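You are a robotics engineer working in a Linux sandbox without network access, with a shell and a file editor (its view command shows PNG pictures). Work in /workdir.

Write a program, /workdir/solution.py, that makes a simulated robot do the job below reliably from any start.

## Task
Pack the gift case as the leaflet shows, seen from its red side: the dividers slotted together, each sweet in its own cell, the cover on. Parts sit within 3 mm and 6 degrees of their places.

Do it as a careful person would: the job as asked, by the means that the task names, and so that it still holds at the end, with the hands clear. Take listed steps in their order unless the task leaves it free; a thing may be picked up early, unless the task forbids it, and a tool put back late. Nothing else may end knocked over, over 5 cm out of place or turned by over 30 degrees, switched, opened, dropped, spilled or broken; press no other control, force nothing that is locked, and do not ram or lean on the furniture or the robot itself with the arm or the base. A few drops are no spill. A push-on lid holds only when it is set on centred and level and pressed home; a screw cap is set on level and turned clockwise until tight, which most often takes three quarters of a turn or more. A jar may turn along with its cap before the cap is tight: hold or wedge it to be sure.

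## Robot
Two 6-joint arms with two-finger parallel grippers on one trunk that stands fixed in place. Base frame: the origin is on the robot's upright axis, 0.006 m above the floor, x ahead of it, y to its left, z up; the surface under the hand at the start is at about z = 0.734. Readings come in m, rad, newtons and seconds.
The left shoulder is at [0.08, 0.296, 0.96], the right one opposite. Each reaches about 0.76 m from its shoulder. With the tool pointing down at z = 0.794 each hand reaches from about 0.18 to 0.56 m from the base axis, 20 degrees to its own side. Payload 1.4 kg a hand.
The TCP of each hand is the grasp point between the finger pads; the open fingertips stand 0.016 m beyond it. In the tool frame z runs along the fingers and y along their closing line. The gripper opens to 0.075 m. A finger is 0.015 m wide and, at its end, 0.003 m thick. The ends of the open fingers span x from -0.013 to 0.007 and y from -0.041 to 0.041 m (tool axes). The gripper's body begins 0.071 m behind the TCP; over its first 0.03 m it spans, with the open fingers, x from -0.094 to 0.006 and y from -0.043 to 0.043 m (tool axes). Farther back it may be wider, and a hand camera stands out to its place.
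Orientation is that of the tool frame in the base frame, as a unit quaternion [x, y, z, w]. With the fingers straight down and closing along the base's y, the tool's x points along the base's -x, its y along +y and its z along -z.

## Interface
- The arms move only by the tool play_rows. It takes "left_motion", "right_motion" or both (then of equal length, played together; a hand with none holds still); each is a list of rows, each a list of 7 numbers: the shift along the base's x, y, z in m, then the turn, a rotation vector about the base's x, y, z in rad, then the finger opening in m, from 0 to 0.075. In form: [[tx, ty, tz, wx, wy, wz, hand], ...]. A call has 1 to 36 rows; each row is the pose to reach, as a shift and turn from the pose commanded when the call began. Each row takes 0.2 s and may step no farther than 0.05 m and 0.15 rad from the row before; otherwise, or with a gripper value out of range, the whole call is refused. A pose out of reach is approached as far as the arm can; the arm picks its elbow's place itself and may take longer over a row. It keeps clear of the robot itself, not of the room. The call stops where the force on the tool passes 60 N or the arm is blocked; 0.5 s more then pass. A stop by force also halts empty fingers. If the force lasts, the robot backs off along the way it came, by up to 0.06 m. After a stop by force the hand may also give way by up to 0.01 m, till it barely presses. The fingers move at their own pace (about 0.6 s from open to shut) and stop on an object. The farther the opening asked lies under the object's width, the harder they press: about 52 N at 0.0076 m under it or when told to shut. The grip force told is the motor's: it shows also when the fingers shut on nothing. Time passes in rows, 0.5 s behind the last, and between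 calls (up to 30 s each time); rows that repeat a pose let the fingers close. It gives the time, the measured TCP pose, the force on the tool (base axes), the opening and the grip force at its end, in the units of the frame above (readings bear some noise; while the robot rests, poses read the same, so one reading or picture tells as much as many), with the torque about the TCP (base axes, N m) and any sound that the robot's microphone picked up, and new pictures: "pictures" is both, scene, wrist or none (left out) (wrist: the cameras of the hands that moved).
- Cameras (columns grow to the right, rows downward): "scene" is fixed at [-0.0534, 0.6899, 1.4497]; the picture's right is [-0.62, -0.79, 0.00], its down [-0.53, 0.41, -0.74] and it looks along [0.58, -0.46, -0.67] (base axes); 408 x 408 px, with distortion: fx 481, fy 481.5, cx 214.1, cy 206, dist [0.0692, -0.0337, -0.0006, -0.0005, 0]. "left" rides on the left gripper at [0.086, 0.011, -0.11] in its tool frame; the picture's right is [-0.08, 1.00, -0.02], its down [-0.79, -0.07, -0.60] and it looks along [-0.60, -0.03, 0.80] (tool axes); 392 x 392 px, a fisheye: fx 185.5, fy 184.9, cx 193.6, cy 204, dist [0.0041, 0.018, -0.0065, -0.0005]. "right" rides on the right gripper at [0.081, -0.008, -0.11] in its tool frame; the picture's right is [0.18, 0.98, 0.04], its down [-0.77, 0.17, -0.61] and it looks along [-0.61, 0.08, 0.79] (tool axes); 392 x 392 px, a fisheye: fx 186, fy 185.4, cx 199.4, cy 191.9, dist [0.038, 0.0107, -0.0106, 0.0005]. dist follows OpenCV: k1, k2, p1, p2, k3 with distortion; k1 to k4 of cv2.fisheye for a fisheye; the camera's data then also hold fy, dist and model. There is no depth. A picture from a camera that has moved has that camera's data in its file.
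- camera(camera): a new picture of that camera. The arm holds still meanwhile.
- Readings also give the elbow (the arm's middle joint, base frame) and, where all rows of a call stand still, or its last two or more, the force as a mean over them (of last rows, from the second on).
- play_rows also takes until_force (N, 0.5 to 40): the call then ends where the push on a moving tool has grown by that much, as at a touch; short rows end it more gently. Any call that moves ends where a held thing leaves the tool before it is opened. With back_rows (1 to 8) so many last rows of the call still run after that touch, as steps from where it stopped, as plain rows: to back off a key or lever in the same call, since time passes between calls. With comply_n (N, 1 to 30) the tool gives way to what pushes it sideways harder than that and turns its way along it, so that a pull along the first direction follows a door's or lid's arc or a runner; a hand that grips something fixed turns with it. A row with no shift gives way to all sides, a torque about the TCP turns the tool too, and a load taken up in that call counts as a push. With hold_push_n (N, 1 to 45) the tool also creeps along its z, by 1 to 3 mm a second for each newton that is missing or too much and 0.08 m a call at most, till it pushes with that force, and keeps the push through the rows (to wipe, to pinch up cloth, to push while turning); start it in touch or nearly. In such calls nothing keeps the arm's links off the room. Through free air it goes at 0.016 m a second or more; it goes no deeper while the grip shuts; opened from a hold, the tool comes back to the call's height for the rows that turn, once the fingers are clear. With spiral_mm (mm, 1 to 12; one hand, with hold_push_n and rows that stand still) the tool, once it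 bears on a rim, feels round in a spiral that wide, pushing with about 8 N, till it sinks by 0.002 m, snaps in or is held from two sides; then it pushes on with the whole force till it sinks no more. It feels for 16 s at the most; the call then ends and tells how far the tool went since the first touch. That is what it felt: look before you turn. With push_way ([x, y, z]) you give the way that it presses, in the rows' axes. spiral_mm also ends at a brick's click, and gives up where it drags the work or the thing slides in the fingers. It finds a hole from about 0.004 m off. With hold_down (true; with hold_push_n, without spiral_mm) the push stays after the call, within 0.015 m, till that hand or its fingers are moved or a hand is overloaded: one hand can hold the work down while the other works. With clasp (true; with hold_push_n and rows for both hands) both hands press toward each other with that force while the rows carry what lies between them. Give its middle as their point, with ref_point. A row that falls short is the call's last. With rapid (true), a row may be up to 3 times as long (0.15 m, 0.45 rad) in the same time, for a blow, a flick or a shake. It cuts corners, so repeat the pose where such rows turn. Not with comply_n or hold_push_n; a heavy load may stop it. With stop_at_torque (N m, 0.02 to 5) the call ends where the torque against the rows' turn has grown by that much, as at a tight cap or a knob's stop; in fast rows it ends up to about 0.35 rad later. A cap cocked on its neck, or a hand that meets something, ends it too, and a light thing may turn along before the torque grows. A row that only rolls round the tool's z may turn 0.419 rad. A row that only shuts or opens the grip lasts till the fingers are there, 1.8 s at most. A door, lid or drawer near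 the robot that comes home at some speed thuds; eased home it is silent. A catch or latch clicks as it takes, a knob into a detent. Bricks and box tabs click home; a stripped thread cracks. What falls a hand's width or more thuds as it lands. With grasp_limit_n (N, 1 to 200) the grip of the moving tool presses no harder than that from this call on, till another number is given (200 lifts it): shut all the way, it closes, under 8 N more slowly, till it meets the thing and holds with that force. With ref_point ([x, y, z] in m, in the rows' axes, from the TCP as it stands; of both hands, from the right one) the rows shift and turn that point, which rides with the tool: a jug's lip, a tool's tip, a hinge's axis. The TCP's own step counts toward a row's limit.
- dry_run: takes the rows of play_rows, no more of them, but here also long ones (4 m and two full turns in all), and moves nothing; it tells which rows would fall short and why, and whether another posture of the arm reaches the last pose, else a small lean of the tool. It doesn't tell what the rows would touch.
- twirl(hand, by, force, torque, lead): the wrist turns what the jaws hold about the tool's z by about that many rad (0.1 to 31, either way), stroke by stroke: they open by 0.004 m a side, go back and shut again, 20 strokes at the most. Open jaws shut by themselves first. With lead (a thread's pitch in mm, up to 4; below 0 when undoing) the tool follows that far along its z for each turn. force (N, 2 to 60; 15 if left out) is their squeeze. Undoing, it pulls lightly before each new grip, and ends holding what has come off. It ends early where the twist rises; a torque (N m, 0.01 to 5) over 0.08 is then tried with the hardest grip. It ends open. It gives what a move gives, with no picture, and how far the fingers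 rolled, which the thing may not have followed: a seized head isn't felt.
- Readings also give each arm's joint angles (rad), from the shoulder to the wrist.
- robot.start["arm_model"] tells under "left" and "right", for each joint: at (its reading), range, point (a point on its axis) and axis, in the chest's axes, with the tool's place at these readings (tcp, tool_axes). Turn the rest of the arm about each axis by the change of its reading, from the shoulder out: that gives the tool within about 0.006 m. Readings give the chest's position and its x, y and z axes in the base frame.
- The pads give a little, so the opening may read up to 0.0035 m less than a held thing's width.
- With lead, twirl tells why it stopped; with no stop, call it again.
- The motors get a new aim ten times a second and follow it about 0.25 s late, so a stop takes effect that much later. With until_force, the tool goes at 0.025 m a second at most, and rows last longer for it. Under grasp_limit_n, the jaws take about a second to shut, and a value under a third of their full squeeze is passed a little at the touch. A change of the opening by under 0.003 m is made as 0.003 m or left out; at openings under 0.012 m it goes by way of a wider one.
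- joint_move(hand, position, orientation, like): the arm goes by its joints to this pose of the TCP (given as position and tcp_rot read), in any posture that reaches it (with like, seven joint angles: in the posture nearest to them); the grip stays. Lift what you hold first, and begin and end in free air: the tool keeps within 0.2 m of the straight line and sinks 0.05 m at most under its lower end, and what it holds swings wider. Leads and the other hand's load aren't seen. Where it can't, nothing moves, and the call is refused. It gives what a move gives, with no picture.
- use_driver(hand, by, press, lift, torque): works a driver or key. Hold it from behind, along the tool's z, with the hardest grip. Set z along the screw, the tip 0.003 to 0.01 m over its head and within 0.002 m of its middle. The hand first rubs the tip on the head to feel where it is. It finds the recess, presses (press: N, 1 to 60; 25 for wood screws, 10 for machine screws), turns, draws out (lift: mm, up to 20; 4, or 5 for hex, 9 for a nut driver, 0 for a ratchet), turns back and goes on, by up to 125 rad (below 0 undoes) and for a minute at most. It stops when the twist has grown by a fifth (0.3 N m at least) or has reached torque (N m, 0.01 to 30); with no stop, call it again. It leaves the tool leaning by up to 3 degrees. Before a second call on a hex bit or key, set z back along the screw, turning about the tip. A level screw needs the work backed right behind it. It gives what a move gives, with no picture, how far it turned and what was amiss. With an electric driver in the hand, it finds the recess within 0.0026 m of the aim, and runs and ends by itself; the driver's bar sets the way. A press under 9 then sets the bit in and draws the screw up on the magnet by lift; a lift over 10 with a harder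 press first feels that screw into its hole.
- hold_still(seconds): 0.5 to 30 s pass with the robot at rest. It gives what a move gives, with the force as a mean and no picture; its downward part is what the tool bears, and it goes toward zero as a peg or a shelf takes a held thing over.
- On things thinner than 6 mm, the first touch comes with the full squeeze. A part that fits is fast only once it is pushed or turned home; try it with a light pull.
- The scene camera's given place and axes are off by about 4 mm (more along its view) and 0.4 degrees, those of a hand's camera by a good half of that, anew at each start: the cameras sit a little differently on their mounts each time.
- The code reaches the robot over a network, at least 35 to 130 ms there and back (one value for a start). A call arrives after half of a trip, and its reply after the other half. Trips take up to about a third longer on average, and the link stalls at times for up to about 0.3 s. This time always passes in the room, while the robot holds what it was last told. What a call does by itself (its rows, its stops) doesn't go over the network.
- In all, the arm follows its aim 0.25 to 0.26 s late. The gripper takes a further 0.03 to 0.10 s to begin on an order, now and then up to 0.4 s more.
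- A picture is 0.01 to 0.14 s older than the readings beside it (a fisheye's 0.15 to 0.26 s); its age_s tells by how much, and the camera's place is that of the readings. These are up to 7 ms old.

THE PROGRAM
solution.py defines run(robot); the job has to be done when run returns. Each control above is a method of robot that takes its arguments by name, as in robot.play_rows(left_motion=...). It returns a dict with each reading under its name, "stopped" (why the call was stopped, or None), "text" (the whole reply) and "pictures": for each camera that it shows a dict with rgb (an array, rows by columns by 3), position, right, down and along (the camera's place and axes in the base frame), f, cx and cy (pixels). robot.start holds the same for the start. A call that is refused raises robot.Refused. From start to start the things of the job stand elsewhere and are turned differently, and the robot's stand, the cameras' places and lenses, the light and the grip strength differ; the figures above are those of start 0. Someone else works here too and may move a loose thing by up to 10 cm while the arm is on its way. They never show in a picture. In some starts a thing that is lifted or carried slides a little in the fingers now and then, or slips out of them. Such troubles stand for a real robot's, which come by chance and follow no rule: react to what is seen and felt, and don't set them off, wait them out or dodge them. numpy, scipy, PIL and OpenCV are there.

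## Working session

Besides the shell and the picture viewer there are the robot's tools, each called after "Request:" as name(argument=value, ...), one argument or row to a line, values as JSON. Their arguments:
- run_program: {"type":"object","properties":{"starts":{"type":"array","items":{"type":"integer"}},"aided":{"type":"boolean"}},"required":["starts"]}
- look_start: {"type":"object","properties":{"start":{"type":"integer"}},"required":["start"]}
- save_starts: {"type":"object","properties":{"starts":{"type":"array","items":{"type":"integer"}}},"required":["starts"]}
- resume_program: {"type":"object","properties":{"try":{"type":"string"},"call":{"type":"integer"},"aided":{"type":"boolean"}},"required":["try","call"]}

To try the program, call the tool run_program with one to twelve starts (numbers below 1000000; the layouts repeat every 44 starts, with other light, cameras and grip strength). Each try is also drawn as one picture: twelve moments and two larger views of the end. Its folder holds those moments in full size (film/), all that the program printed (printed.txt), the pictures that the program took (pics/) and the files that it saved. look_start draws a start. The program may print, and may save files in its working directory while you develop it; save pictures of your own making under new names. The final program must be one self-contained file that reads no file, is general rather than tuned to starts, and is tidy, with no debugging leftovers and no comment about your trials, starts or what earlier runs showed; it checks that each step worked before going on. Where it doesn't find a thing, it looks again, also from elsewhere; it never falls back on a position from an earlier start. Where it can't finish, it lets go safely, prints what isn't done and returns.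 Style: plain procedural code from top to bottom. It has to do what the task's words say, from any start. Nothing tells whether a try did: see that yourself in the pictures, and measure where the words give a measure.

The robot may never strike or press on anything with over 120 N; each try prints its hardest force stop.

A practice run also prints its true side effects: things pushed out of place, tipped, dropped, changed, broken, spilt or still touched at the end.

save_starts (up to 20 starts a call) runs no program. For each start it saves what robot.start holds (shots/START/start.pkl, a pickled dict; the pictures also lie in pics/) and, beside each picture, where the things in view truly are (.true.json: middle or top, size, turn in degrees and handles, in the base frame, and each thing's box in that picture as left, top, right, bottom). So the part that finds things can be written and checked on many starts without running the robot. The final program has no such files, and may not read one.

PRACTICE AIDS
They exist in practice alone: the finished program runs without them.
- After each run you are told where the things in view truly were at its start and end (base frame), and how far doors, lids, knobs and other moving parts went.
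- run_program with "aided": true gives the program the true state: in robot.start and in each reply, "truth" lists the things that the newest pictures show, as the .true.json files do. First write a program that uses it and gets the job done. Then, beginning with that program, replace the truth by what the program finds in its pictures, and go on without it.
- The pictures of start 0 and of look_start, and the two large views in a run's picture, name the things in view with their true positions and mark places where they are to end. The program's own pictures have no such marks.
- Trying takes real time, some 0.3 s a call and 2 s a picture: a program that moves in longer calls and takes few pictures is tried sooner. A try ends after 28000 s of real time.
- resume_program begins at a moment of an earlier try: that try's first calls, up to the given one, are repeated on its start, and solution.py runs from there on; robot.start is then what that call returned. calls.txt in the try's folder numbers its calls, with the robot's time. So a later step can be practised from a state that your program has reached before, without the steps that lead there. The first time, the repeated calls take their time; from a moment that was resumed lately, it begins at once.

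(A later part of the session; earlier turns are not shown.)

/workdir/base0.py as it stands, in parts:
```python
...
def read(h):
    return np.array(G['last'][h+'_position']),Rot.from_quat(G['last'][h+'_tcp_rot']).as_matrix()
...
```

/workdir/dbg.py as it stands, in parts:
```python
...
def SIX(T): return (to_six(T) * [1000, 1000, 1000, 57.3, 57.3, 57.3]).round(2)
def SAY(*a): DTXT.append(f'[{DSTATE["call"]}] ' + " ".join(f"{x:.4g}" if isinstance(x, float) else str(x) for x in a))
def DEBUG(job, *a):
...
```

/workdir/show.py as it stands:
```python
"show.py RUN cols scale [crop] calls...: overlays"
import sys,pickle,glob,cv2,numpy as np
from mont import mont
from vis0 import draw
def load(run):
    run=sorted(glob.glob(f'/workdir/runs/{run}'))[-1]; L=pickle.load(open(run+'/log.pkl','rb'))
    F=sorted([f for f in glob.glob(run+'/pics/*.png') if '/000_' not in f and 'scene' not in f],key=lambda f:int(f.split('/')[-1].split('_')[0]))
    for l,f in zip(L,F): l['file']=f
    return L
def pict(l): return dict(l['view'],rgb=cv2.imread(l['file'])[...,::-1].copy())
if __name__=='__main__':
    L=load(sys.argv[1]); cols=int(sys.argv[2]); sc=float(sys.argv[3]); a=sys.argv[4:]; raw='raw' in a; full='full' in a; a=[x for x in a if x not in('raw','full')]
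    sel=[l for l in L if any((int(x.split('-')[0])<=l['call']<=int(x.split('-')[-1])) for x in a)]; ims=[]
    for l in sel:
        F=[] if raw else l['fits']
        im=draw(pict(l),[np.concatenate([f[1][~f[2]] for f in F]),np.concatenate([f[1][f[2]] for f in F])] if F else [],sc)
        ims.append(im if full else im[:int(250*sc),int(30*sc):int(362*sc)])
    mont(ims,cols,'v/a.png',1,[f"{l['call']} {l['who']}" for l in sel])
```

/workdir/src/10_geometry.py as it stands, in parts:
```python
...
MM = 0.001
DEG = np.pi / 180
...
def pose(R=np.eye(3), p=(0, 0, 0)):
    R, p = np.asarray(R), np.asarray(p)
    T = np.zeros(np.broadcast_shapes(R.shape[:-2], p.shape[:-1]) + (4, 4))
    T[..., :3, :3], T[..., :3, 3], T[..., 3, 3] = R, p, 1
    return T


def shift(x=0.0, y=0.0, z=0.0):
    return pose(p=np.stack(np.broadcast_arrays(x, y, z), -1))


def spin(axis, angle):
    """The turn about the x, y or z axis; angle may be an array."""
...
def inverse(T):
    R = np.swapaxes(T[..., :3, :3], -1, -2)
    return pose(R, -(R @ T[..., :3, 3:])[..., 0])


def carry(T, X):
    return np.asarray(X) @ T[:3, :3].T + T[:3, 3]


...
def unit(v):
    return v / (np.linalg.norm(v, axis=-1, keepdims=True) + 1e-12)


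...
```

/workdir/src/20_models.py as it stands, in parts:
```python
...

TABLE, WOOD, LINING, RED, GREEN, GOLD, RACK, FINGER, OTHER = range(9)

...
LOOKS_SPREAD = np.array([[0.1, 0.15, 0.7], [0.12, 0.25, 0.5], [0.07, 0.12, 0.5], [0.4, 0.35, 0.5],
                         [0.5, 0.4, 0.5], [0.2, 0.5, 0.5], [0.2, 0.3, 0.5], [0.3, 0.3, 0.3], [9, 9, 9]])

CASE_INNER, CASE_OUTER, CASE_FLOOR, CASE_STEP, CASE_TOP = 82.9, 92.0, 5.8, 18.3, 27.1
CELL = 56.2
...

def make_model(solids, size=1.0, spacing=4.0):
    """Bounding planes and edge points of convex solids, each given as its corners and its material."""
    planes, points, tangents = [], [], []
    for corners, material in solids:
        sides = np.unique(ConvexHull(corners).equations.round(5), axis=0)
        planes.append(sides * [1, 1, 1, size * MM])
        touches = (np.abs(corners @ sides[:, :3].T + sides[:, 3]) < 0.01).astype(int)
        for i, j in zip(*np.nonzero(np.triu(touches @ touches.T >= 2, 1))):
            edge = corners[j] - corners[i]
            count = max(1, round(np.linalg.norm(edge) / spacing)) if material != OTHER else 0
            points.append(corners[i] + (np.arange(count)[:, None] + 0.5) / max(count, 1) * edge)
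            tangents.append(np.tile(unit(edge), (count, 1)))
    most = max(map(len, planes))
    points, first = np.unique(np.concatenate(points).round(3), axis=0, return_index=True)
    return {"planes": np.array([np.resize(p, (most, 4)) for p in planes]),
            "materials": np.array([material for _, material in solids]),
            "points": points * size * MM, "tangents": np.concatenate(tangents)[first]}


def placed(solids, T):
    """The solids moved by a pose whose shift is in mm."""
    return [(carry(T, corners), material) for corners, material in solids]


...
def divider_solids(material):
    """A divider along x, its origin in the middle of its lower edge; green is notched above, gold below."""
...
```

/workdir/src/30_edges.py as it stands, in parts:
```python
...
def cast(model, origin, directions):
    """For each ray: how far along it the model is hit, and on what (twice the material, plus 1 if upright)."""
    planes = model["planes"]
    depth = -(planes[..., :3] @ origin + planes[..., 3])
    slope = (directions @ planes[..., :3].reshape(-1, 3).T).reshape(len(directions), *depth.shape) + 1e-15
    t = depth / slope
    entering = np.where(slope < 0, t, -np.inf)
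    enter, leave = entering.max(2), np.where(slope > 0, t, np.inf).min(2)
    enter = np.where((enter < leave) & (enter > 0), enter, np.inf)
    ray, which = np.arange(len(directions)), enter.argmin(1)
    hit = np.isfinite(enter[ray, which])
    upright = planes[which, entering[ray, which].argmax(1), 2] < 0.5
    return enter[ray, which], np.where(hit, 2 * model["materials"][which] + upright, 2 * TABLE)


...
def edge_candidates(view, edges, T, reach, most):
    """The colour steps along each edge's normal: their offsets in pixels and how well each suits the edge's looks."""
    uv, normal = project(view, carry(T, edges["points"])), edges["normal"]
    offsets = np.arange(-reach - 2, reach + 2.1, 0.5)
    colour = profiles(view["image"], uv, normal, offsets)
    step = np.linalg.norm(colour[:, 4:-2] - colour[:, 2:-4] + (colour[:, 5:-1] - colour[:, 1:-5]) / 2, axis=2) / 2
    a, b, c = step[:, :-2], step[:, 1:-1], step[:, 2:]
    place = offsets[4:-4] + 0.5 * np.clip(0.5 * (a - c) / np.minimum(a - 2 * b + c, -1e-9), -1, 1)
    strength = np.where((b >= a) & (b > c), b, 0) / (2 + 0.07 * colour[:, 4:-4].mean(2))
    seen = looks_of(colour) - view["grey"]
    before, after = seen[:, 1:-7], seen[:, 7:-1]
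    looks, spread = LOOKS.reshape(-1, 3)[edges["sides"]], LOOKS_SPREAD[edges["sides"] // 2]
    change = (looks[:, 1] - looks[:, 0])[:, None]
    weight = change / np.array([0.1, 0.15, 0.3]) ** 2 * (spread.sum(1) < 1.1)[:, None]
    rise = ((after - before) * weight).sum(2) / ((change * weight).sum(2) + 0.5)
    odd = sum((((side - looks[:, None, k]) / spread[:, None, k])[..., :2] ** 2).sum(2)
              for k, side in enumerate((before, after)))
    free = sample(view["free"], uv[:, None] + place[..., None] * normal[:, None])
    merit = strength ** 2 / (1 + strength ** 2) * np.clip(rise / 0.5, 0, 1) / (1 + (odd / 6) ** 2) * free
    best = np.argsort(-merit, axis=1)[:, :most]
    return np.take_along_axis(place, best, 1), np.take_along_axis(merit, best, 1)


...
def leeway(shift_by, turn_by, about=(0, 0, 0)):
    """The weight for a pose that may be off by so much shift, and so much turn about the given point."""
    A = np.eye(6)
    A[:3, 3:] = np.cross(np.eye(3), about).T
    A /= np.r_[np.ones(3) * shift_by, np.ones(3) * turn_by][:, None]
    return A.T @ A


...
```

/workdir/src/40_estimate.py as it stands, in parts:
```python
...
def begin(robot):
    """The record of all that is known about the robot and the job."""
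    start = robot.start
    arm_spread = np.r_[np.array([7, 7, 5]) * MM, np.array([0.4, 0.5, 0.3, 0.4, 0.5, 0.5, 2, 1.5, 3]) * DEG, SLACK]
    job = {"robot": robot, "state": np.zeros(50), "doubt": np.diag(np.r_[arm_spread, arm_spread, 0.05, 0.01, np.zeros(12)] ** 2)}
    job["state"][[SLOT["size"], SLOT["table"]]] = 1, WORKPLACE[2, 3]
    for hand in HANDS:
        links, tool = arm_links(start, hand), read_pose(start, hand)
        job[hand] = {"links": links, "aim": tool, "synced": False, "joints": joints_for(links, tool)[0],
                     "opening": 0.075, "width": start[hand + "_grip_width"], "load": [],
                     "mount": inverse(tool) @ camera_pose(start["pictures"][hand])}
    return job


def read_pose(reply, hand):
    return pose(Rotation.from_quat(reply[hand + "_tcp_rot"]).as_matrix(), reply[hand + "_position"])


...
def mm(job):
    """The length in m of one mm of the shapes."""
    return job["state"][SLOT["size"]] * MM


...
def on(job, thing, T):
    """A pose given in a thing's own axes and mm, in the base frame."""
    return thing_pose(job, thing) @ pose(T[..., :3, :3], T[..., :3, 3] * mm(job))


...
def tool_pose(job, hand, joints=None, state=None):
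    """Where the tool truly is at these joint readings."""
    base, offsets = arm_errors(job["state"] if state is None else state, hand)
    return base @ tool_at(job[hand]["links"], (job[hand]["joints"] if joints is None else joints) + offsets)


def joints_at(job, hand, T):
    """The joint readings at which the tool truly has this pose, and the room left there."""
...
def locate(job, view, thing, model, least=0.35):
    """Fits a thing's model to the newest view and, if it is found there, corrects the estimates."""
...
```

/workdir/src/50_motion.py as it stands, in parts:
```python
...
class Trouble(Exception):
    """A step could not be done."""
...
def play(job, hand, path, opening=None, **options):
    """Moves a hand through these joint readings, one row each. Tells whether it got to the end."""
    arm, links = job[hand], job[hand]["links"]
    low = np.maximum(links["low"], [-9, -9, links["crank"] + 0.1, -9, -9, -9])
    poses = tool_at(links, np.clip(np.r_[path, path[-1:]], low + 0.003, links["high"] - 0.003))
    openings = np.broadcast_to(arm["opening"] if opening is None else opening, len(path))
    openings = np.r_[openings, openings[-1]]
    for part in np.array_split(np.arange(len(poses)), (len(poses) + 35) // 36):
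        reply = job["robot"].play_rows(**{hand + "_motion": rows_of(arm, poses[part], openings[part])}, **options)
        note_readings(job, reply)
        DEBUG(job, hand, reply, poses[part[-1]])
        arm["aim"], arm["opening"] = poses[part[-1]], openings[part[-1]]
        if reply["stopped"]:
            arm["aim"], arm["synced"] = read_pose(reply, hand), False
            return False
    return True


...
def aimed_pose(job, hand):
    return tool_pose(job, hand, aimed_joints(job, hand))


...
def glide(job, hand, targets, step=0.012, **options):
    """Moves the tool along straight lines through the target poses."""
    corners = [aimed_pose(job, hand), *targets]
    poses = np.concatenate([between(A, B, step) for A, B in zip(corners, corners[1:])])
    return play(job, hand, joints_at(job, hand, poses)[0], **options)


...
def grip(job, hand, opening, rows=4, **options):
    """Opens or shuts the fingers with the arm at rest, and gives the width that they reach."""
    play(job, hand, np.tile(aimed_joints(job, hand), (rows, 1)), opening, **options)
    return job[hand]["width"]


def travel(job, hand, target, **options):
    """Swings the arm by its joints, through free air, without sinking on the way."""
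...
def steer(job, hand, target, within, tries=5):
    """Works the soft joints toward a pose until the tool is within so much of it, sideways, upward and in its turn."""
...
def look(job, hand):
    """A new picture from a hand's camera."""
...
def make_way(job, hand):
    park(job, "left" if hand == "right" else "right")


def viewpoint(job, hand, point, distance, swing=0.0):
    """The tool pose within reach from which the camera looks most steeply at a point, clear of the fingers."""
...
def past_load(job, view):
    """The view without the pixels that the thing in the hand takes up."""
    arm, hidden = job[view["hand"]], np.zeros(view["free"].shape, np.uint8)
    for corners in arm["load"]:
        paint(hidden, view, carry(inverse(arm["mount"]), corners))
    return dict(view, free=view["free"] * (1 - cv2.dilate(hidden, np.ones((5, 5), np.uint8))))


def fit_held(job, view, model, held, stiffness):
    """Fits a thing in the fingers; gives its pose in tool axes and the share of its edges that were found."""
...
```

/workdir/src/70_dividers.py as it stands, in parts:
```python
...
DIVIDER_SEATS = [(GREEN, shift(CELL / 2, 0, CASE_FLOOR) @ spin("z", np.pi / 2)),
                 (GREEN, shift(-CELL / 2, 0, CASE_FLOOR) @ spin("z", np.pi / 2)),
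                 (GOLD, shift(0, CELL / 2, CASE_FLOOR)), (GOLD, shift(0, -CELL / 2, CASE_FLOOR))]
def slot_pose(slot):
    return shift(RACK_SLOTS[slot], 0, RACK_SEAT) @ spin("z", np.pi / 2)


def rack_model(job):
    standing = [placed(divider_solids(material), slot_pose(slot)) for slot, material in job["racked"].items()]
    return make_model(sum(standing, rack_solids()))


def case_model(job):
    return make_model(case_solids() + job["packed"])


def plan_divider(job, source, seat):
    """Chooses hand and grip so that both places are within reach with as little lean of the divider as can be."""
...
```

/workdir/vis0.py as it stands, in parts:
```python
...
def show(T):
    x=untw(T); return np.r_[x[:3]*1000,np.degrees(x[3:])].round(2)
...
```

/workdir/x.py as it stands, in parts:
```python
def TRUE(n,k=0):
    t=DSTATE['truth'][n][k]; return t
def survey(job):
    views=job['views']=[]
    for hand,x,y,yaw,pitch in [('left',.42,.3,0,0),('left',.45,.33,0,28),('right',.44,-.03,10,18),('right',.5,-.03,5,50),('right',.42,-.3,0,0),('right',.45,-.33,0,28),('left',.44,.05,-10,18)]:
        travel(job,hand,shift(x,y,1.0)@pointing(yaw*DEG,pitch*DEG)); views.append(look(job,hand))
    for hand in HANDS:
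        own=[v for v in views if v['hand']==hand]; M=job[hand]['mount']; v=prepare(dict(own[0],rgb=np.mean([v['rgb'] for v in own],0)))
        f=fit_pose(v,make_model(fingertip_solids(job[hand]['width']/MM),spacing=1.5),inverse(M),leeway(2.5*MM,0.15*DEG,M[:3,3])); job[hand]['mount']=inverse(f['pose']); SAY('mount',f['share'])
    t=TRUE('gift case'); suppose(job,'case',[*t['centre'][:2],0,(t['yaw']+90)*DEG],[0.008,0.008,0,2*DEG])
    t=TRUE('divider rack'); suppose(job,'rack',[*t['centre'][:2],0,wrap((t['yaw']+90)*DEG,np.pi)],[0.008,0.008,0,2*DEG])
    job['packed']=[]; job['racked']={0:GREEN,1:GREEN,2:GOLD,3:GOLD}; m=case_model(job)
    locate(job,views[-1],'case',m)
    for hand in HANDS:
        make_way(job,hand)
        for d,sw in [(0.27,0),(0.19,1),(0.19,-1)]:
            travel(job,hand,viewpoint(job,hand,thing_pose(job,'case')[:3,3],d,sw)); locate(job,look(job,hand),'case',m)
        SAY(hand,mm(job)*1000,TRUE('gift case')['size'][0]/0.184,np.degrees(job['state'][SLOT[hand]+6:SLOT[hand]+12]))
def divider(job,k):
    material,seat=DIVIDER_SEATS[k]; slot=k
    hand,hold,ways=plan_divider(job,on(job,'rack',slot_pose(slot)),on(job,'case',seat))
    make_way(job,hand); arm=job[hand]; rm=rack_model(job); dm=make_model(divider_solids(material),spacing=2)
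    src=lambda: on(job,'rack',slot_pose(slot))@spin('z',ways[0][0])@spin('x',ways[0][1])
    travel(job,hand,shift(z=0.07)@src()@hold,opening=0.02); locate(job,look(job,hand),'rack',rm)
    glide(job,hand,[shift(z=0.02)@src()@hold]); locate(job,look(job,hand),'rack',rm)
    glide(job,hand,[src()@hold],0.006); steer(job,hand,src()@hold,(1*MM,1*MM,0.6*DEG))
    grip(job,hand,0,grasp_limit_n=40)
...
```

View /workdir/v/a.png

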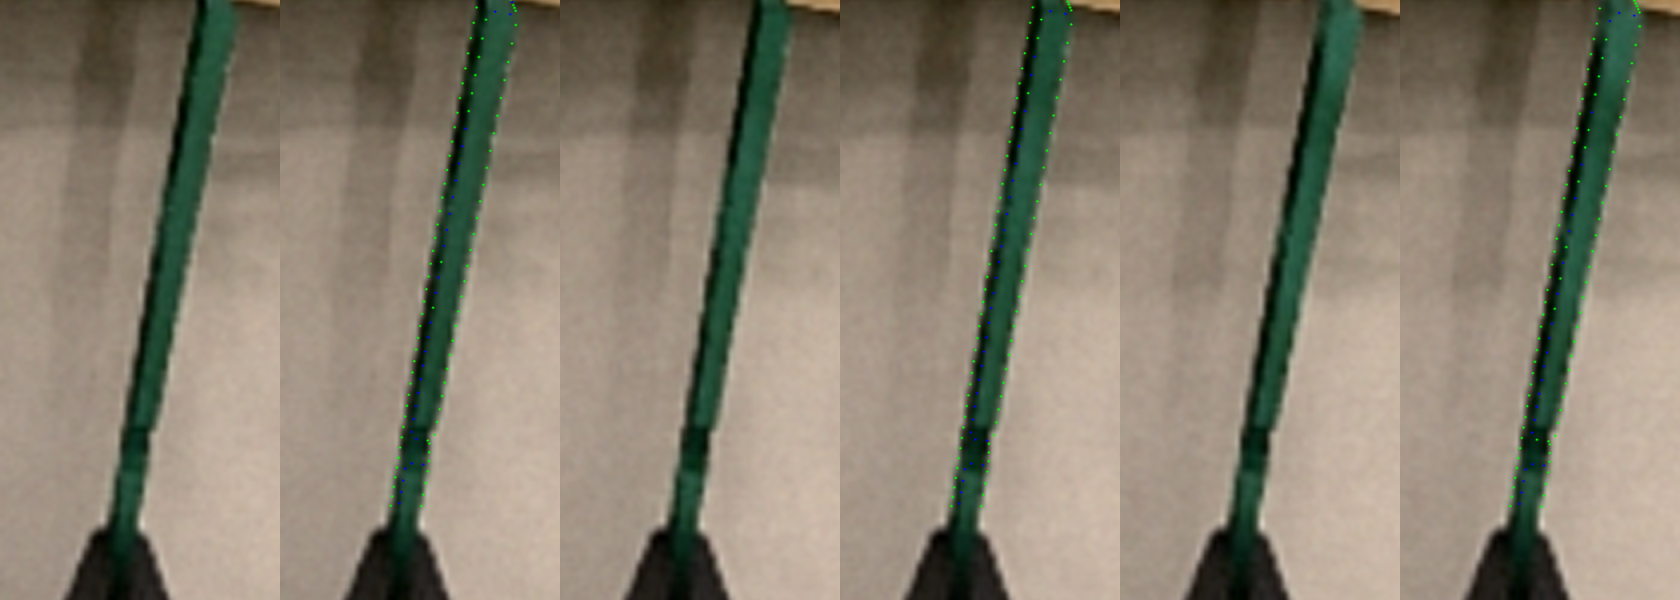

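```bash
cd /workdir && python3 - <<'EOF'
s=open('src/20_models.py').read()
a=s.index('TABLE, WOOD'); b=s.index('CASE_INNER, CASE_OUTER')
s=s[:a]+'''TABLE, WOOD, LINING, RED, GREEN, GOLD, RACK, FINGER, ANYTHING, OTHER = range(10)

# Looks of each material against the table (see looks_of): on level faces, on upright faces, and how much they vary.
MATERIALS = np.array([[[0.04, -0.06, -0.3], [0.04, -0.06, -0.3], [0.08, 0.14, 0.9]],
                      [[0.18, -0.28, 0.05], [0.26, -0.5, -0.65], [0.1, 0.22, 0.3]],
                      [[0.05, -0.08, 0.0], [0.05, -0.08, 0.0], [0.07, 0.11, 0.3]],
                      [[1.0, -0.2, -0.9], [1.1, -0.3, -1.4], [0.45, 0.35, 0.3]],
                      [[-0.6, -0.28, -0.7], [-0.6, -0.45, -1.5], [0.4, 0.35, 0.3]],
                      [[0.2, -1.0, -0.1], [0.3, -1.5, -1.1], [0.15, 0.6, 0.3]],
                      [[0.27, -0.4, -0.2], [0.35, -0.6, -0.9], [0.16, 0.35, 0.3]],
                      [[0.0, 0.0, -1.0], [0.0, 0.0, -1.0], [0.3, 0.3, 0.3]],
                      [[0.08, -0.15, 0.0], [0.08, -0.15, 0.0], [0.22, 0.3, 0.7]],
                      [[0.0, 0.0, 0.0], [0.0, 0.0, 0.0], [9, 9, 9]]])

'''+s[b:]
s=s.replace('def make_model(solids, size=1.0, spacing=4.0):','def make_model(solids, size=1.0, spacing=4.0, around=TABLE):').replace('count = max(1, round(','count = max(2, round(').replace('''for _, material in solids]),
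''','''for _, material in solids]), "around": around,
''')
open('src/20_models.py','w').write(s)
s=open('src/30_edges.py').read()
s=s.replace('LOOKS.reshape(-1, 3)[edges["sides"]], LOOKS_SPREAD[edges["sides"] // 2]','MATERIALS[np.divmod(edges["sides"], 2)], MATERIALS[edges["sides"] // 2, 2]').replace('2 * TABLE)','2 * model["around"])')
open('src/30_edges.py','w').write(s)
s=open('src/40_estimate.py').read()
s=s.replace('"synced": False','"synced": True')
open('src/40_estimate.py','w').write(s)
s=open('src/50_motion.py').read()
s=s.replace('''        if reply["stopped"]:
            arm["aim"], arm["synced"] = read_pose(reply, hand), False
            return False''','''        if reply["stopped"] or "out of reach" in reply["text"]:
            arm["aim"], arm["synced"] = read_pose(reply, hand), False
            return False''')
open('src/50_motion.py','w').write(s)
EOF
cat >> src/70_dividers.py <<'EOF'
def divider_leeway(along, across, up, roll, tilt, yaw):
    return np.diag(1 / np.r_[np.array([along, across, up]) * MM, np.array([roll, tilt, yaw]) * DEG] ** 2)


def in_jaws(held):
    """The nearest pose of a divider that lies flat between the fingers."""
    across = np.array([0, np.sign(held[1, 1]), 0])
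    along = unit(held[:3, 0] * [1, 0, 1])
    return pose(np.c_[along, across, np.cross(along, across)], held[:3, 3] * [1, 0, 1])


def take_divider(job, hand, model, thing, scene, source, lean, hold):
    """Grips the divider that stands at source in the rack or case and lifts it; gives its pose in tool axes."""
    def grasp(height):
        return shift(z=height) @ on(job, thing, source) @ spin("x", lean) @ hold

    travel(job, hand, grasp(0.06), opening=0.02)
    if not locate(job, look(job, hand), thing, scene):
        return None
    glide(job, hand, [grasp(0.02)])
    if not locate(job, look(job, hand), thing, scene):
        return None
    glide(job, hand, [grasp(0)], 0.005)
    steer(job, hand, grasp(0), (1.5 * MM, 1 * MM, 0.8 * DEG))
    width = grip(job, hand, 0, grasp_limit_n=200)
    view = look(job, hand)
    locate(job, view, thing, scene)
    held = in_jaws(inverse(tool_pose(job, hand)) @ on(job, thing, source))
    if not 1 * MM < width < 4.5 * MM:
        grip(job, hand, 0.02)
        held = None
    glide(job, hand, [grasp(0.012)], 0.002)
    glide(job, hand, [grasp(0.06)])
    return held


def watch_divider(job, hand, material, model, held):
    """Looks at the divider in the hand and at the case under it; gives its pose in tool axes, or None if it is gone."""
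    if job[hand]["width"] < 1 * MM:
        return None
    view = look(job, hand)
    seen, share = fit_held(job, view, model, in_jaws(held), divider_leeway(2, 0.4, 0.6, 0.4, 0.4, 0.4))
    held = seen if share > 0.3 else held
    job[hand]["load"] = [carry(held, corners * mm(job)) for corners, _ in divider_solids(material)]
    locate(job, past_load(job, view), "case", case_model(job))
    return held


def insert_divider(job, hand, material, held, seat, lean, aside):
    """One try at the slots. Tells how high the divider still stands, in m.

    A soft arm that is pressed down slides away from its shoulder. So the divider is set down a little short of its
    slots, and slides over the edges until it drops in.
    """
    seat, top = on(job, "case", seat), (CASE_TOP - CASE_FLOOR) * mm(job)
    outward = unit((seat[:3, 3] - job[hand]["links"]["root"]) * [1, 1, 0])
    sideways = np.cross([0, 0, 1], outward)

    def height():
        DEBUG(job, "now", SIX(inverse(seat) @ tool_pose(job, hand) @ held))
        return (inverse(seat) @ tool_pose(job, hand) @ held)[2, 3]

    hover = shift(*(aside * sideways - 0.9 * MM * outward)) @ seat @ shift(z=top + 4 * MM) @ spin("x", lean) @ inverse(held)
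    glide(job, hand, [hover], 0.004)
    steer(job, hand, hover, (0.7 * MM, 2.5 * MM, 0.4 * DEG), 3)
    above, first = aimed_pose(job, hand), height()
    now, pushed, stalls = first, 2 * MM, 0
    while now > 1 * MM and stalls < (5 if now < top - 4 * MM else 2) and job[hand]["width"] > 1 * MM:
        depth = min(pushed + 4.5 * MM, first - now + 9 * MM)
        stalls = stalls + 1 if depth < pushed + 2 * MM else 0
        share = np.linspace(0, 1, 17 if stalls else 5)[1:, None]
        sway = 1.5 * MM * (stalls + 1) * bool(stalls) * np.sin(2 * np.pi * share) * sideways
        steps = sway - (pushed + share * (depth - pushed)) * [0, 0, 1]
        if not play(job, hand, joints_at(job, hand, shift(*steps.T) @ above)[0]):
            break
        now, pushed = height(), depth
    return now


def let_go(job, hand, opening, height=0.06):
    """Takes the push off the arm, opens the fingers and lifts the hand."""
    grip(job, hand, opening)
    job[hand]["load"] = []
    glide(job, hand, [shift(z=height) @ tool_pose(job, hand)], 0.008)


def pack_divider(job, material, seat):
    model = make_model(divider_solids(material), spacing=2, around=ANYTHING)
    slot = min(slot for slot in job["racked"] if job["racked"][slot] == material)
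    thing, source, scene = "rack", slot_pose(slot), rack_model(job)
    hand, hold, ((side, lean), (seat_side, seat_lean)) = plan_divider(job, on(job, thing, source), on(job, "case", seat))
    make_way(job, hand)
    held = take_divider(job, hand, model, thing, scene, source @ spin("z", side), lean, hold)
    if held is None:
        raise Trouble("no grip")
    del job["racked"][slot]
    turned = seat @ spin("z", seat_side)
    travel(job, hand, on(job, "case", turned) @ shift(z=0.06) @ spin("x", seat_lean) @ inverse(held))
    for aside in np.array([0, 0, 0.7, -0.7, 0, 1.4, -1.4, 0.7, -0.7]) * MM:
        glide(job, hand, [on(job, "case", turned) @ shift(z=0.036) @ spin("x", seat_lean) @ inverse(held)], 0.005)
        held = watch_divider(job, hand, material, model, held)
        if held is None:
            raise Trouble("lost")
        DEBUG(job, "try", SIX(hold @ held))
        if insert_divider(job, hand, material, held, turned, seat_lean, aside) < max(3 * MM, (19 - 0.5 / (abs(seat_lean) + 1e-6)) * mm(job)):
            break
    let_go(job, hand, 0.014)
    view = look(job, hand)
    seen, share = fit_held(job, view, model, inverse(tool_pose(job, hand)) @ on(job, "case", turned), leeway(2 * MM, 1 * DEG))
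    job["packed"] += placed(divider_solids(material), seat)
    locate(job, view, "case", case_model(job))


EOF
python3 - <<'EOF'
s=open('/workdir/x.py').read()
s=s[:s.index('def divider(')].replace("spacing=1.5)","spacing=1.5,around=ANYTHING)")
s+='''def REL(names):
    c=TRUE('gift case'); W=shift(*c['centre'][:2],c['foot_top_z'][0])@spin('z',(c['yaw']+90)*DEG); z=c['size'][0]/184
    return [(t['name'][:5],(carry(inverse(W),t['centre'])/z).round().astype(int).tolist(),t['tilt']) for n in DSTATE['truth'] for t in DSTATE['truth'][n] if any(x in n for x in names) and abs(carry(inverse(W),t['centre'])).max()<0.1]
def run(robot):
    job=begin(robot); survey(job)
    try:
        for material,seat in DIVIDER_SEATS: pack_divider(job,material,seat); SAY('TRUE',REL(['divider']))
    except Trouble as e: SAY('TROUBLE',e)
    for n in ['jam biscuit','marzipan dome','rum ball','clear cover']:
        if n not in DSTATE['truth']: continue
        p=np.array(TRUE(n)['centre']); hand='left' if p[1]>0 else 'right'; make_way(job,hand)
        for d,sw in [(0.2,0),(0.17,0.6)]: travel(job,hand,viewpoint(job,hand,p+[0,0,0.02],d,sw)); look(job,hand)
'''
open('/workdir/x.py','w').write(s)
EOF
./build.sh dev x.py
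```

```text
930 solution.py
```

Request:
run_program(
  starts=[24,7,36,20],
  aided=true,
)

```text
start 24: the program ran to its end; ended at 342 s after 190 calls; force stops 0; side effects: none; picture: runs/011_start24/film.png
truly, at the start (base frame, m): green divider middle [0.27, -0.294, 0.759], turned -102.0 degrees; gold divider middle [0.331, -0.306, 0.759], turned -102.0 degrees; green divider middle [0.3, -0.3, 0.759], turned -102.0 degrees; gold divider middle [0.361, -0.313, 0.759], turned -102.0 degrees; beehive sweet middle [0.52, 0.219, 0.762], turned -84.0 degrees; punch cake middle [0.574, 0.092, 0.76], turned -163.0 degrees; jam biscuit middle [0.456, 0.236, 0.758], turned 60.0 degrees; rum ball middle [0.599, 0.141, 0.761], turned 156.0 degrees; marzipan dome middle [0.49, 0.104, 0.761], turned -57.0 degrees; punch cake middle [0.433, 0.173, 0.76], turned -71.0 degrees; jam biscuit middle [0.579, 0.232, 0.758], turned -35.0 degrees; rum ball middle [0.438, 0.113, 0.761], turned -43.0 degrees; beehive sweet middle [0.521, 0.151, 0.762], turned -148.0 degrees; clear cover middle [0.517, -0.342, 0.767], turned 160.0 degrees; divider rack middle [0.315, -0.303, 0.749], turned -102.0 degrees; gift case middle [0.477, -0.072, 0.756], turned -96.0 degrees
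truly, at the end (base frame, m): green divider middle [0.506, -0.075, 0.758], turned -96.0 degrees; gold divider middle [0.48, -0.042, 0.758], turned 174.0 degrees; green divider middle [0.448, -0.069, 0.758], turned -96.0 degrees; gold divider middle [0.474, -0.101, 0.758], turned 174.0 degrees; beehive sweet middle [0.52, 0.219, 0.762], turned -84.0 degrees; punch cake middle [0.574, 0.092, 0.76], turned -163.0 degrees; jam biscuit middle [0.456, 0.236, 0.758], turned 60.0 degrees; rum ball middle [0.599, 0.141, 0.761], turned 156.0 degrees; marzipan dome middle [0.49, 0.104, 0.761], turned -57.0 degrees; punch cake middle [0.433, 0.173, 0.76], turned -71.0 degrees; jam biscuit middle [0.579, 0.232, 0.758], turned -35.0 degrees; rum ball middle [0.438, 0.113, 0.761], turned -43.0 degrees; beehive sweet middle [0.521, 0.151, 0.762], turned -148.0 degrees; clear cover middle [0.517, -0.342, 0.767], turned 160.0 degrees; divider rack middle [0.315, -0.303, 0.749], turned -102.0 degrees; packing card middle [0.804, -0.231, 0.863], turned -100.0 degrees

start 7: the program ran to its end; ended at 575 s after 306 calls; force stops 0; side effects: none; picture: runs/011_start7/film.png
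truly, at the start (base frame, m): green divider middle [0.435, -0.165, 0.751], turned -73.0 degrees; gold divider middle [0.496, -0.147, 0.751], turned -73.0 degrees; green divider middle [0.466, -0.156, 0.751], turned -73.0 degrees; gold divider middle [0.527, -0.138, 0.751], turned -73.0 degrees; beehive sweet middle [0.589, 0.484, 0.754], turned 118.0 degrees; punch cake middle [0.565, 0.294, 0.753], turned 136.0 degrees; jam biscuit middle [0.485, 0.36, 0.75], turned -79.0 degrees; rum ball middle [0.608, 0.339, 0.754], turned -33.0 degrees; marzipan dome middle [0.52, 0.496, 0.753], turned -108.0 degrees; punch cake middle [0.47, 0.452, 0.753], turned 14.0 degrees; jam biscuit middle [0.44, 0.408, 0.75], turned 146.0 degrees; rum ball middle [0.637, 0.391, 0.754], turned -64.0 degrees; beehive sweet middle [0.542, 0.386, 0.754], turned 44.0 degrees; clear cover middle [0.75, -0.217, 0.759], turned -78.0 degrees; divider rack middle [0.481, -0.152, 0.741], turned -73.0 degrees; gift case middle [0.583, 0.099, 0.749], turned -87.0 degrees
truly, at the end (base frame, m): green divider middle [0.613, 0.101, 0.75], turned -87.0 degrees; gold divider middle [0.582, 0.13, 0.75], turned 2.0 degrees; green divider middle [0.553, 0.099, 0.75], turned -87.0 degrees; gold divider middle [0.585, 0.07, 0.75], turned 3.0 degrees; beehive sweet middle [0.589, 0.484, 0.754], turned 118.0 degrees; punch cake middle [0.565, 0.294, 0.753], turned 136.0 degrees; jam biscuit middle [0.485, 0.36, 0.75], turned -79.0 degrees; rum ball middle [0.608, 0.339, 0.754], turned -33.0 degrees; marzipan dome middle [0.52, 0.496, 0.753], turned -108.0 degrees; punch cake middle [0.47, 0.452, 0.753], turned 14.0 degrees; jam biscuit middle [0.44, 0.408, 0.75], turned 146.0 degrees; rum ball middle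 [0.637, 0.391, 0.754], turned -64.0 degrees; beehive sweet middle [0.542, 0.386, 0.754], turned 44.0 degrees; clear cover middle [0.75, -0.217, 0.759], turned -78.0 degrees; divider rack middle [0.48, -0.152, 0.741], turned -73.0 degrees; packing card middle [0.939, -0.012, 0.855], turned -87.0 degrees

start 36: the program ran to its end; ended at 567 s after 297 calls; force stops 0; side effects: none; picture: runs/011_start36/film.png
truly, at the start (base frame, m): green divider middle [0.414, -0.208, 0.752], turned -93.0 degrees; gold divider middle [0.472, -0.212, 0.752], turned -93.0 degrees; green divider middle [0.443, -0.21, 0.752], turned -93.0 degrees; gold divider middle [0.501, -0.213, 0.752], turned -93.0 degrees; beehive sweet middle [0.532, 0.439, 0.755], turned 33.0 degrees; punch cake middle [0.64, 0.411, 0.753], turned -130.0 degrees; jam biscuit middle [0.471, 0.44, 0.751], turned 179.0 degrees; rum ball middle [0.636, 0.33, 0.754], turned 112.0 degrees; marzipan dome middle [0.454, 0.296, 0.754], turned -180.0 degrees; punch cake middle [0.559, 0.256, 0.753], turned -107.0 degrees; jam biscuit middle [0.458, 0.362, 0.751], turned -166.0 degrees; rum ball middle [0.615, 0.247, 0.754], turned -63.0 degrees; beehive sweet middle [0.547, 0.334, 0.755], turned 171.0 degrees; clear cover middle [0.653, -0.279, 0.759], turned -76.0 degrees; divider rack middle [0.457, -0.211, 0.742], turned -93.0 degrees; gift case middle [0.598, 0.049, 0.749], turned -94.0 degrees
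truly, at the end (base frame, m): green divider middle [0.625, 0.047, 0.751], turned -95.0 degrees; gold divider middle [0.601, 0.076, 0.751], turned 176.0 degrees; green divider middle [0.571, 0.051, 0.751], turned -95.0 degrees; gold divider middle [0.596, 0.021, 0.751], turned 176.0 degrees; beehive sweet middle [0.532, 0.439, 0.755], turned 33.0 degrees; punch cake middle [0.64, 0.411, 0.753], turned -130.0 degrees; jam biscuit middle [0.471, 0.44, 0.751], turned 179.0 degrees; rum ball middle [0.636, 0.33, 0.754], turned 112.0 degrees; marzipan dome middle [0.454, 0.296, 0.754], turned -180.0 degrees; punch cake middle [0.559, 0.256, 0.753], turned -107.0 degrees; jam biscuit middle [0.458, 0.362, 0.751], turned -166.0 degrees; rum ball middle [0.615, 0.247, 0.754], turned -63.0 degrees; beehive sweet middle [0.547, 0.334, 0.755], turned 171.0 degrees; clear cover middle [0.653, -0.279, 0.759], turned -76.0 degrees; divider rack middle [0.455, -0.21, 0.742], turned -93.0 degrees; gift case middle [0.598, 0.048, 0.749], turned -94.0 degrees

start 20: the program ran to its end; ended at 443 s after 247 calls; force stops 0; side effects: none; picture: runs/011_start20/film.png
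truly, at the start (base frame, m): green divider middle [0.353, -0.297, 0.745], turned -89.0 degrees; gold divider middle [0.409, -0.296, 0.745], turned -89.0 degrees; green divider middle [0.381, -0.296, 0.745], turned -89.0 degrees; gold divider middle [0.437, -0.295, 0.745], turned -89.0 degrees; beehive sweet middle [0.554, 0.279, 0.749], turned -80.0 degrees; punch cake middle [0.497, 0.173, 0.747], turned 172.0 degrees; jam biscuit middle [0.402, 0.307, 0.745], turned -15.0 degrees; rum ball middle [0.546, 0.204, 0.748], turned 143.0 degrees; marzipan dome middle [0.456, 0.315, 0.748], turned 38.0 degrees; punch cake middle [0.452, 0.236, 0.747], turned -47.0 degrees; jam biscuit middle [0.395, 0.198, 0.745], turned 105.0 degrees; rum ball middle [0.391, 0.246, 0.748], turned -149.0 degrees; beehive sweet middle [0.45, 0.165, 0.749], turned -13.0 degrees; clear cover middle [0.553, -0.323, 0.752], turned -92.0 degrees; gift case middle [0.466, -0.061, 0.743], turned -90.0 degrees; divider rack middle [0.395, -0.296, 0.736], turned -89.0 degrees
truly, at the end (base frame, m): green divider middle [0.493, -0.061, 0.744], turned -89.0 degrees; gold divider middle [0.466, -0.036, 0.744], turned -180.0 degrees; green divider middle [0.441, -0.062, 0.744], turned -89.0 degrees; gold divider middle [0.467, -0.088, 0.744], turned -180.0 degrees; beehive sweet middle [0.554, 0.279, 0.749], turned -80.0 degrees; punch cake middle [0.497, 0.173, 0.747], turned 172.0 degrees; jam biscuit middle [0.402, 0.307, 0.745], turned -15.0 degrees; rum ball middle [0.546, 0.204, 0.748], turned 143.0 degrees; marzipan dome middle [0.456, 0.315, 0.748], turned 38.0 degrees; punch cake middle [0.452, 0.236, 0.747], turned -47.0 degrees; jam biscuit middle [0.395, 0.198, 0.745], turned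 105.0 degrees; rum ball middle [0.391, 0.246, 0.748], turned -149.0 degrees; beehive sweet middle [0.45, 0.165, 0.749], turned -13.0 degrees; clear cover middle [0.553, -0.323, 0.752], turned -92.0 degrees; divider rack middle [0.393, -0.296, 0.736], turned -90.0 degrees; packing card middle [0.812, -0.217, 0.851], turned -95.0 degrees
```

```bash
cd /workdir && for s in 24 7 36 20; do echo == $s; grep "plan\|try\|TRUE\|TROUBLE\|left \|right [01]" runs/011_start$s/dbg.txt | cut -c1-180; done
```

```text
== 24
[21] left 1.028 1.038 [-0.13  0.28  0.11  0.56 -1.24 -0.33]
[29] right 1.028 1.038 [ 0.01  0.13  0.08  0.46  1.43 -0.72]
[29] plan right 0.25 [ -2.78   0.    27.52   0.   170.01   0.  ] [0. 0. 0. 0.]
[42] try [ 0.57  0.01 -0.13  0.05 -0.02  0.03]
[53] TRUE [('green', [28, 0, 15], 0)]
[53] plan right 0 [ -1.39   0.    27.71   0.   175.01   0.  ] [0. 0. 0. 0.]
[66] try [ 0.27 -0.04 -0.36  0.06 -0.3  -0.01]
[77] try [ 0.94 -0.03 -0.4   0.   -0.31  0.05]
[87] try [ 0.83 -0.12 -0.4   0.02 -0.26 -0.3 ]
[99] TRUE [('green', [28, 0, 15], 0), ('green', [-29, 0, 15], 0)]
[99] plan right 0.1912 [ -1.39   0.    27.74   0.   175.01   0.  ] [0. 0. 0. 0.]
[112] try [ 0.42 -0.07  0.72 -0.02 -0.1   0.  ]
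[122] try [ 0.07  0.01  0.68  0.1  -0.12  0.03]
[135] TRUE [('gold ', [1, 29, 15], 0), ('green', [28, 0, 15], 0), ('green', [-28, 1, 15], 0)]
[135] plan right 0 [ -1.39   0.    27.77   0.   175.01   0.  ] [0. 0. 0. 0.]
[148] try [ 0.98 -0.04  0.23 -0.02  0.02 -0.02]
[158] try [ 1.12 -0.02  0.21  0.08 -0.03  0.21]
[172] TRUE [('gold ', [1, 29, 15], 0), ('gold ', [1, -28, 15], 0), ('green', [29, 0, 15], 0), ('green', [-27, 0, 15], 0)]
== 7
[21] left 1.051 1.065 [0.09 0.2  0.05 1.45 2.59 0.48]
[28] right 1.053 1.065 [ 0.25  0.14  0.4  -2.31  0.36  2.36]
[28] plan left 8.514 [ -9.18   0.    25.37   0.   145.01   0.  ] [180.   0. 180.   5.]
[44] try [ 0.97 -0.46 -0.11 -0.54 -0.14 -0.02]
[52] try [ 1.34 -0.48 -0.28 -0.34 -0.18  0.22]
[70] TRUE [('green', [28, -1, 15], 0)]
[70] plan left 1.5 [ -9.18   0.    25.44   0.   145.01   0.  ] [180.   0. 180.   0.]
[83] try [ 1.73 -0.51 -0.11 -0.51 -0.3  -0.07]
[94] try [ 2.06 -0.48 -0.37 -0.4  -0.39  0.27]
[104] try [ 2.41 -0.51 -0.57 -0.37 -0.43  0.2 ]
[115] try [ 2.76 -0.65 -0.68 -0.37 -0.55 -0.34]
[127] try [ 2.95 -0.68 -0.74 -0.3  -0.64 -0.3 ]
[137] try [ 3.07 -0.68 -0.73 -0.34 -0.71 -0.31]
[150] try [ 3.22 -0.67 -0.75 -0.23 -0.78 -0.28]
[159] try [ 3.09 -0.56 -0.75 -0.32 -0.7   0.28]
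[170] try [ 3.27 -0.59 -0.8  -0.36 -0.72 -0.05]
[191] TRUE [('green', [27, 0, 15], 0), ('green', [-28, 0, 15], 0)]
[191] plan left 3.417 [ -9.18   0.    25.48   0.   145.01   0.  ] [180.   0.   0.   0.]
[203] try [-1.35 -0.24 -2.79 -0.05  0.25  0.02]
[213] try [-1.29 -0.31 -2.78  0.09  0.17  0.03]
[223] try [-1.43 -0.27 -2.66  0.04  0.14 -0.15]
[232] try [-1.33 -0.34 -2.58  0.03  0.09 -0.16]
[241] try [-0.88 -0.19 -2.25  0.17  0.31  0.04]
[261] TRUE [('gold ', [0, 27, 15], 0), ('green', [28, -1, 15], 0), ('green', [-28, 0, 15], 0)]
[261] plan left 3.68 [-64.64   0.    26.04   0.   150.01   0.  ] [180.   0.   0.   0.]
[277] try [ 0.4  -0.07  0.6  -0.01 -0.19  0.03]
[289] TRUE [('gold ', [0, 28, 15], 0), ('gold ', [-1, -28, 15], 0), ('green', [27, 0, 15], 0), ('green', [-29, 1, 15], 0)]
== 36
[21] left 0.9667 0.9674 [-0.12  0.04  0.18  0.66 -1.71 -3.29]
[29] right 0.9645 0.9674 [-0.03 -0.05  0.12 -1.34  1.22  2.68]
[29] plan left 19.41 [-61.26   0.    23.59   0.   145.01   0.  ] [180.   0. 180.  14.]
[46] try [ 1.03  0.01  0.98 -0.06  0.15 -0.14]
[56] try [ 1.22  0.01  0.96 -0.06  0.13 -0.13]
[65] try [ 1.38  0.04  0.92 -0.06  0.1  -0.16]
[76] try [ 1.51  0.04  0.88 -0.06  0.06 -0.16]
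[85] try [ 1.53  0.08  0.83 -0.05  0.02 -0.2 ]
[94] try [ 1.62  0.08  0.78 -0.04 -0.01 -0.21]
[104] try [ 1.81  0.07  0.76 -0.05 -0.04 -0.19]
[118] TRUE [('green', [29, 0, 16], 0)]
[118] plan left 7.035 [-61.05   0.    23.51   0.   145.01   0.  ] [180.   0. 180.   1.]
[130] try [ 2.24 -0.07 -1.14 -0.01  0.32  0.04]
[141] try [ 2.73 -0.05 -1.1  -0.06  0.34 -0.08]
[151] try [ 3.02 -0.03 -1.1  -0.07  0.33 -0.1 ]
[160] try [ 3.08 -0.02 -1.14 -0.06  0.29 -0.1 ]
[171] try [ 3.17 -0.04 -1.16 -0.05  0.27 -0.08]
[181] try [ 3.41 -0.03 -1.17 -0.07  0.25 -0.09]
[192] try [ 3.48 -0.03 -1.2  -0.06  0.22 -0.09]
[202] try [ 3.51 -0.03 -1.23 -0.04  0.19 -0.07]
[212] try [ 3.7  -0.02 -1.23 -0.05  0.18 -0.09]
[224] TRUE [('green', [29, 0, 16], 0), ('green', [-28, 2, 26], 8)]
[224] plan right 11.46 [-61.03   0.    23.5    0.   145.01   0.  ] [0. 0. 0. 6.]
[238] try [-0.42  0.   -0.46  0.    0.16  0.  ]
[255] TRUE [('gold ', [1, 28, 16], 5), ('green', [29, 0, 16], 0), ('green', [-27, 0, 16], 0)]
[255] plan right 3.577 [-61.11   0.    23.53   0.   145.01   0.  ] [0. 0. 0. 0.]
[269] try [-0.41  0.08  0.41  0.01  0.19 -0.12]
[279] TRUE [('gold ', [1, 29, 16], 2), ('gold ', [0, -28, 16], 0), ('green', [28, 1, 16], 0), ('green', [-28, 1, 16], 0)]
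== 20
[21] left 0.9209 0.9293 [-0.01  0.06 -0.13  0.86 -0.16 -5.13]
[29] right 0.9177 0.9293 [ 0.17 -0.15 -0.23 -2.53  0.21  2.52]
[29] plan right 0.25 [ -2.78   0.    25.29   0.   170.01   0.  ] [0. 0. 0. 0.]
[42] try [ 1.08 -0.16  0.73  0.14 -0.1  -0.21]
[51] try [ 0.59 -0.13  0.71  0.15 -0.08 -0.42]
[64] TRUE [('green', [28, 0, 15], 1)]
[64] plan right 0 [ -1.39   0.    25.52   0.   175.01   0.  ] [0. 0. 0. 0.]
[77] try [-0.77 -0.18  0.42  0.25 -0.01 -0.24]
[86] try [ 0.04 -0.1   0.39  0.03 -0.01  0.19]
[96] try [ 0.59 -0.17  0.38  0.11  0.01 -0.41]
[107] try [ 0.6  -0.12  0.36  0.13  0.01 -0.12]
[117] try [ 0.88 -0.16  0.36  0.11  0.04 -0.36]
[126] try [ 0.71 -0.15  0.34  0.13  0.05 -0.41]
[135] try [ 0.72 -0.09  0.3   0.02  0.03  0.18]
[145] try [ 0.23 -0.16  0.26  0.07  0.02 -0.33]
[156] try [-0.11 -0.15  0.17  0.06  0.01 -0.29]
[167] TRUE [('green', [28, 0, 15], 0), ('green', [-28, 0, 15], 0)]
[167] plan right 0.25 [ -2.78   0.    25.34   0.   170.01   0.  ] [0. 0. 0. 0.]
[180] try [ 0.03  0.05 -0.02  0.07  0.04 -0.1 ]
[193] TRUE [('gold ', [-1, 27, 15], 0), ('green', [28, -1, 15], 0), ('green', [-28, -1, 15], 0)]
[193] plan right 0 [ -1.39   0.    25.56   0.   175.01   0.  ] [0. 0. 0. 0.]
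[206] try [ 0.42  0.04  0.23 -0.02  0.2  -0.  ]
[216] try [ 0.53  0.    0.21  0.05  0.17 -0.08]
[229] TRUE [('gold ', [-1, 27, 15], 0), ('gold ', [0, -29, 15], 0), ('green', [28, 0, 15], 0), ('green', [-28, -1, 15], 0)]
```

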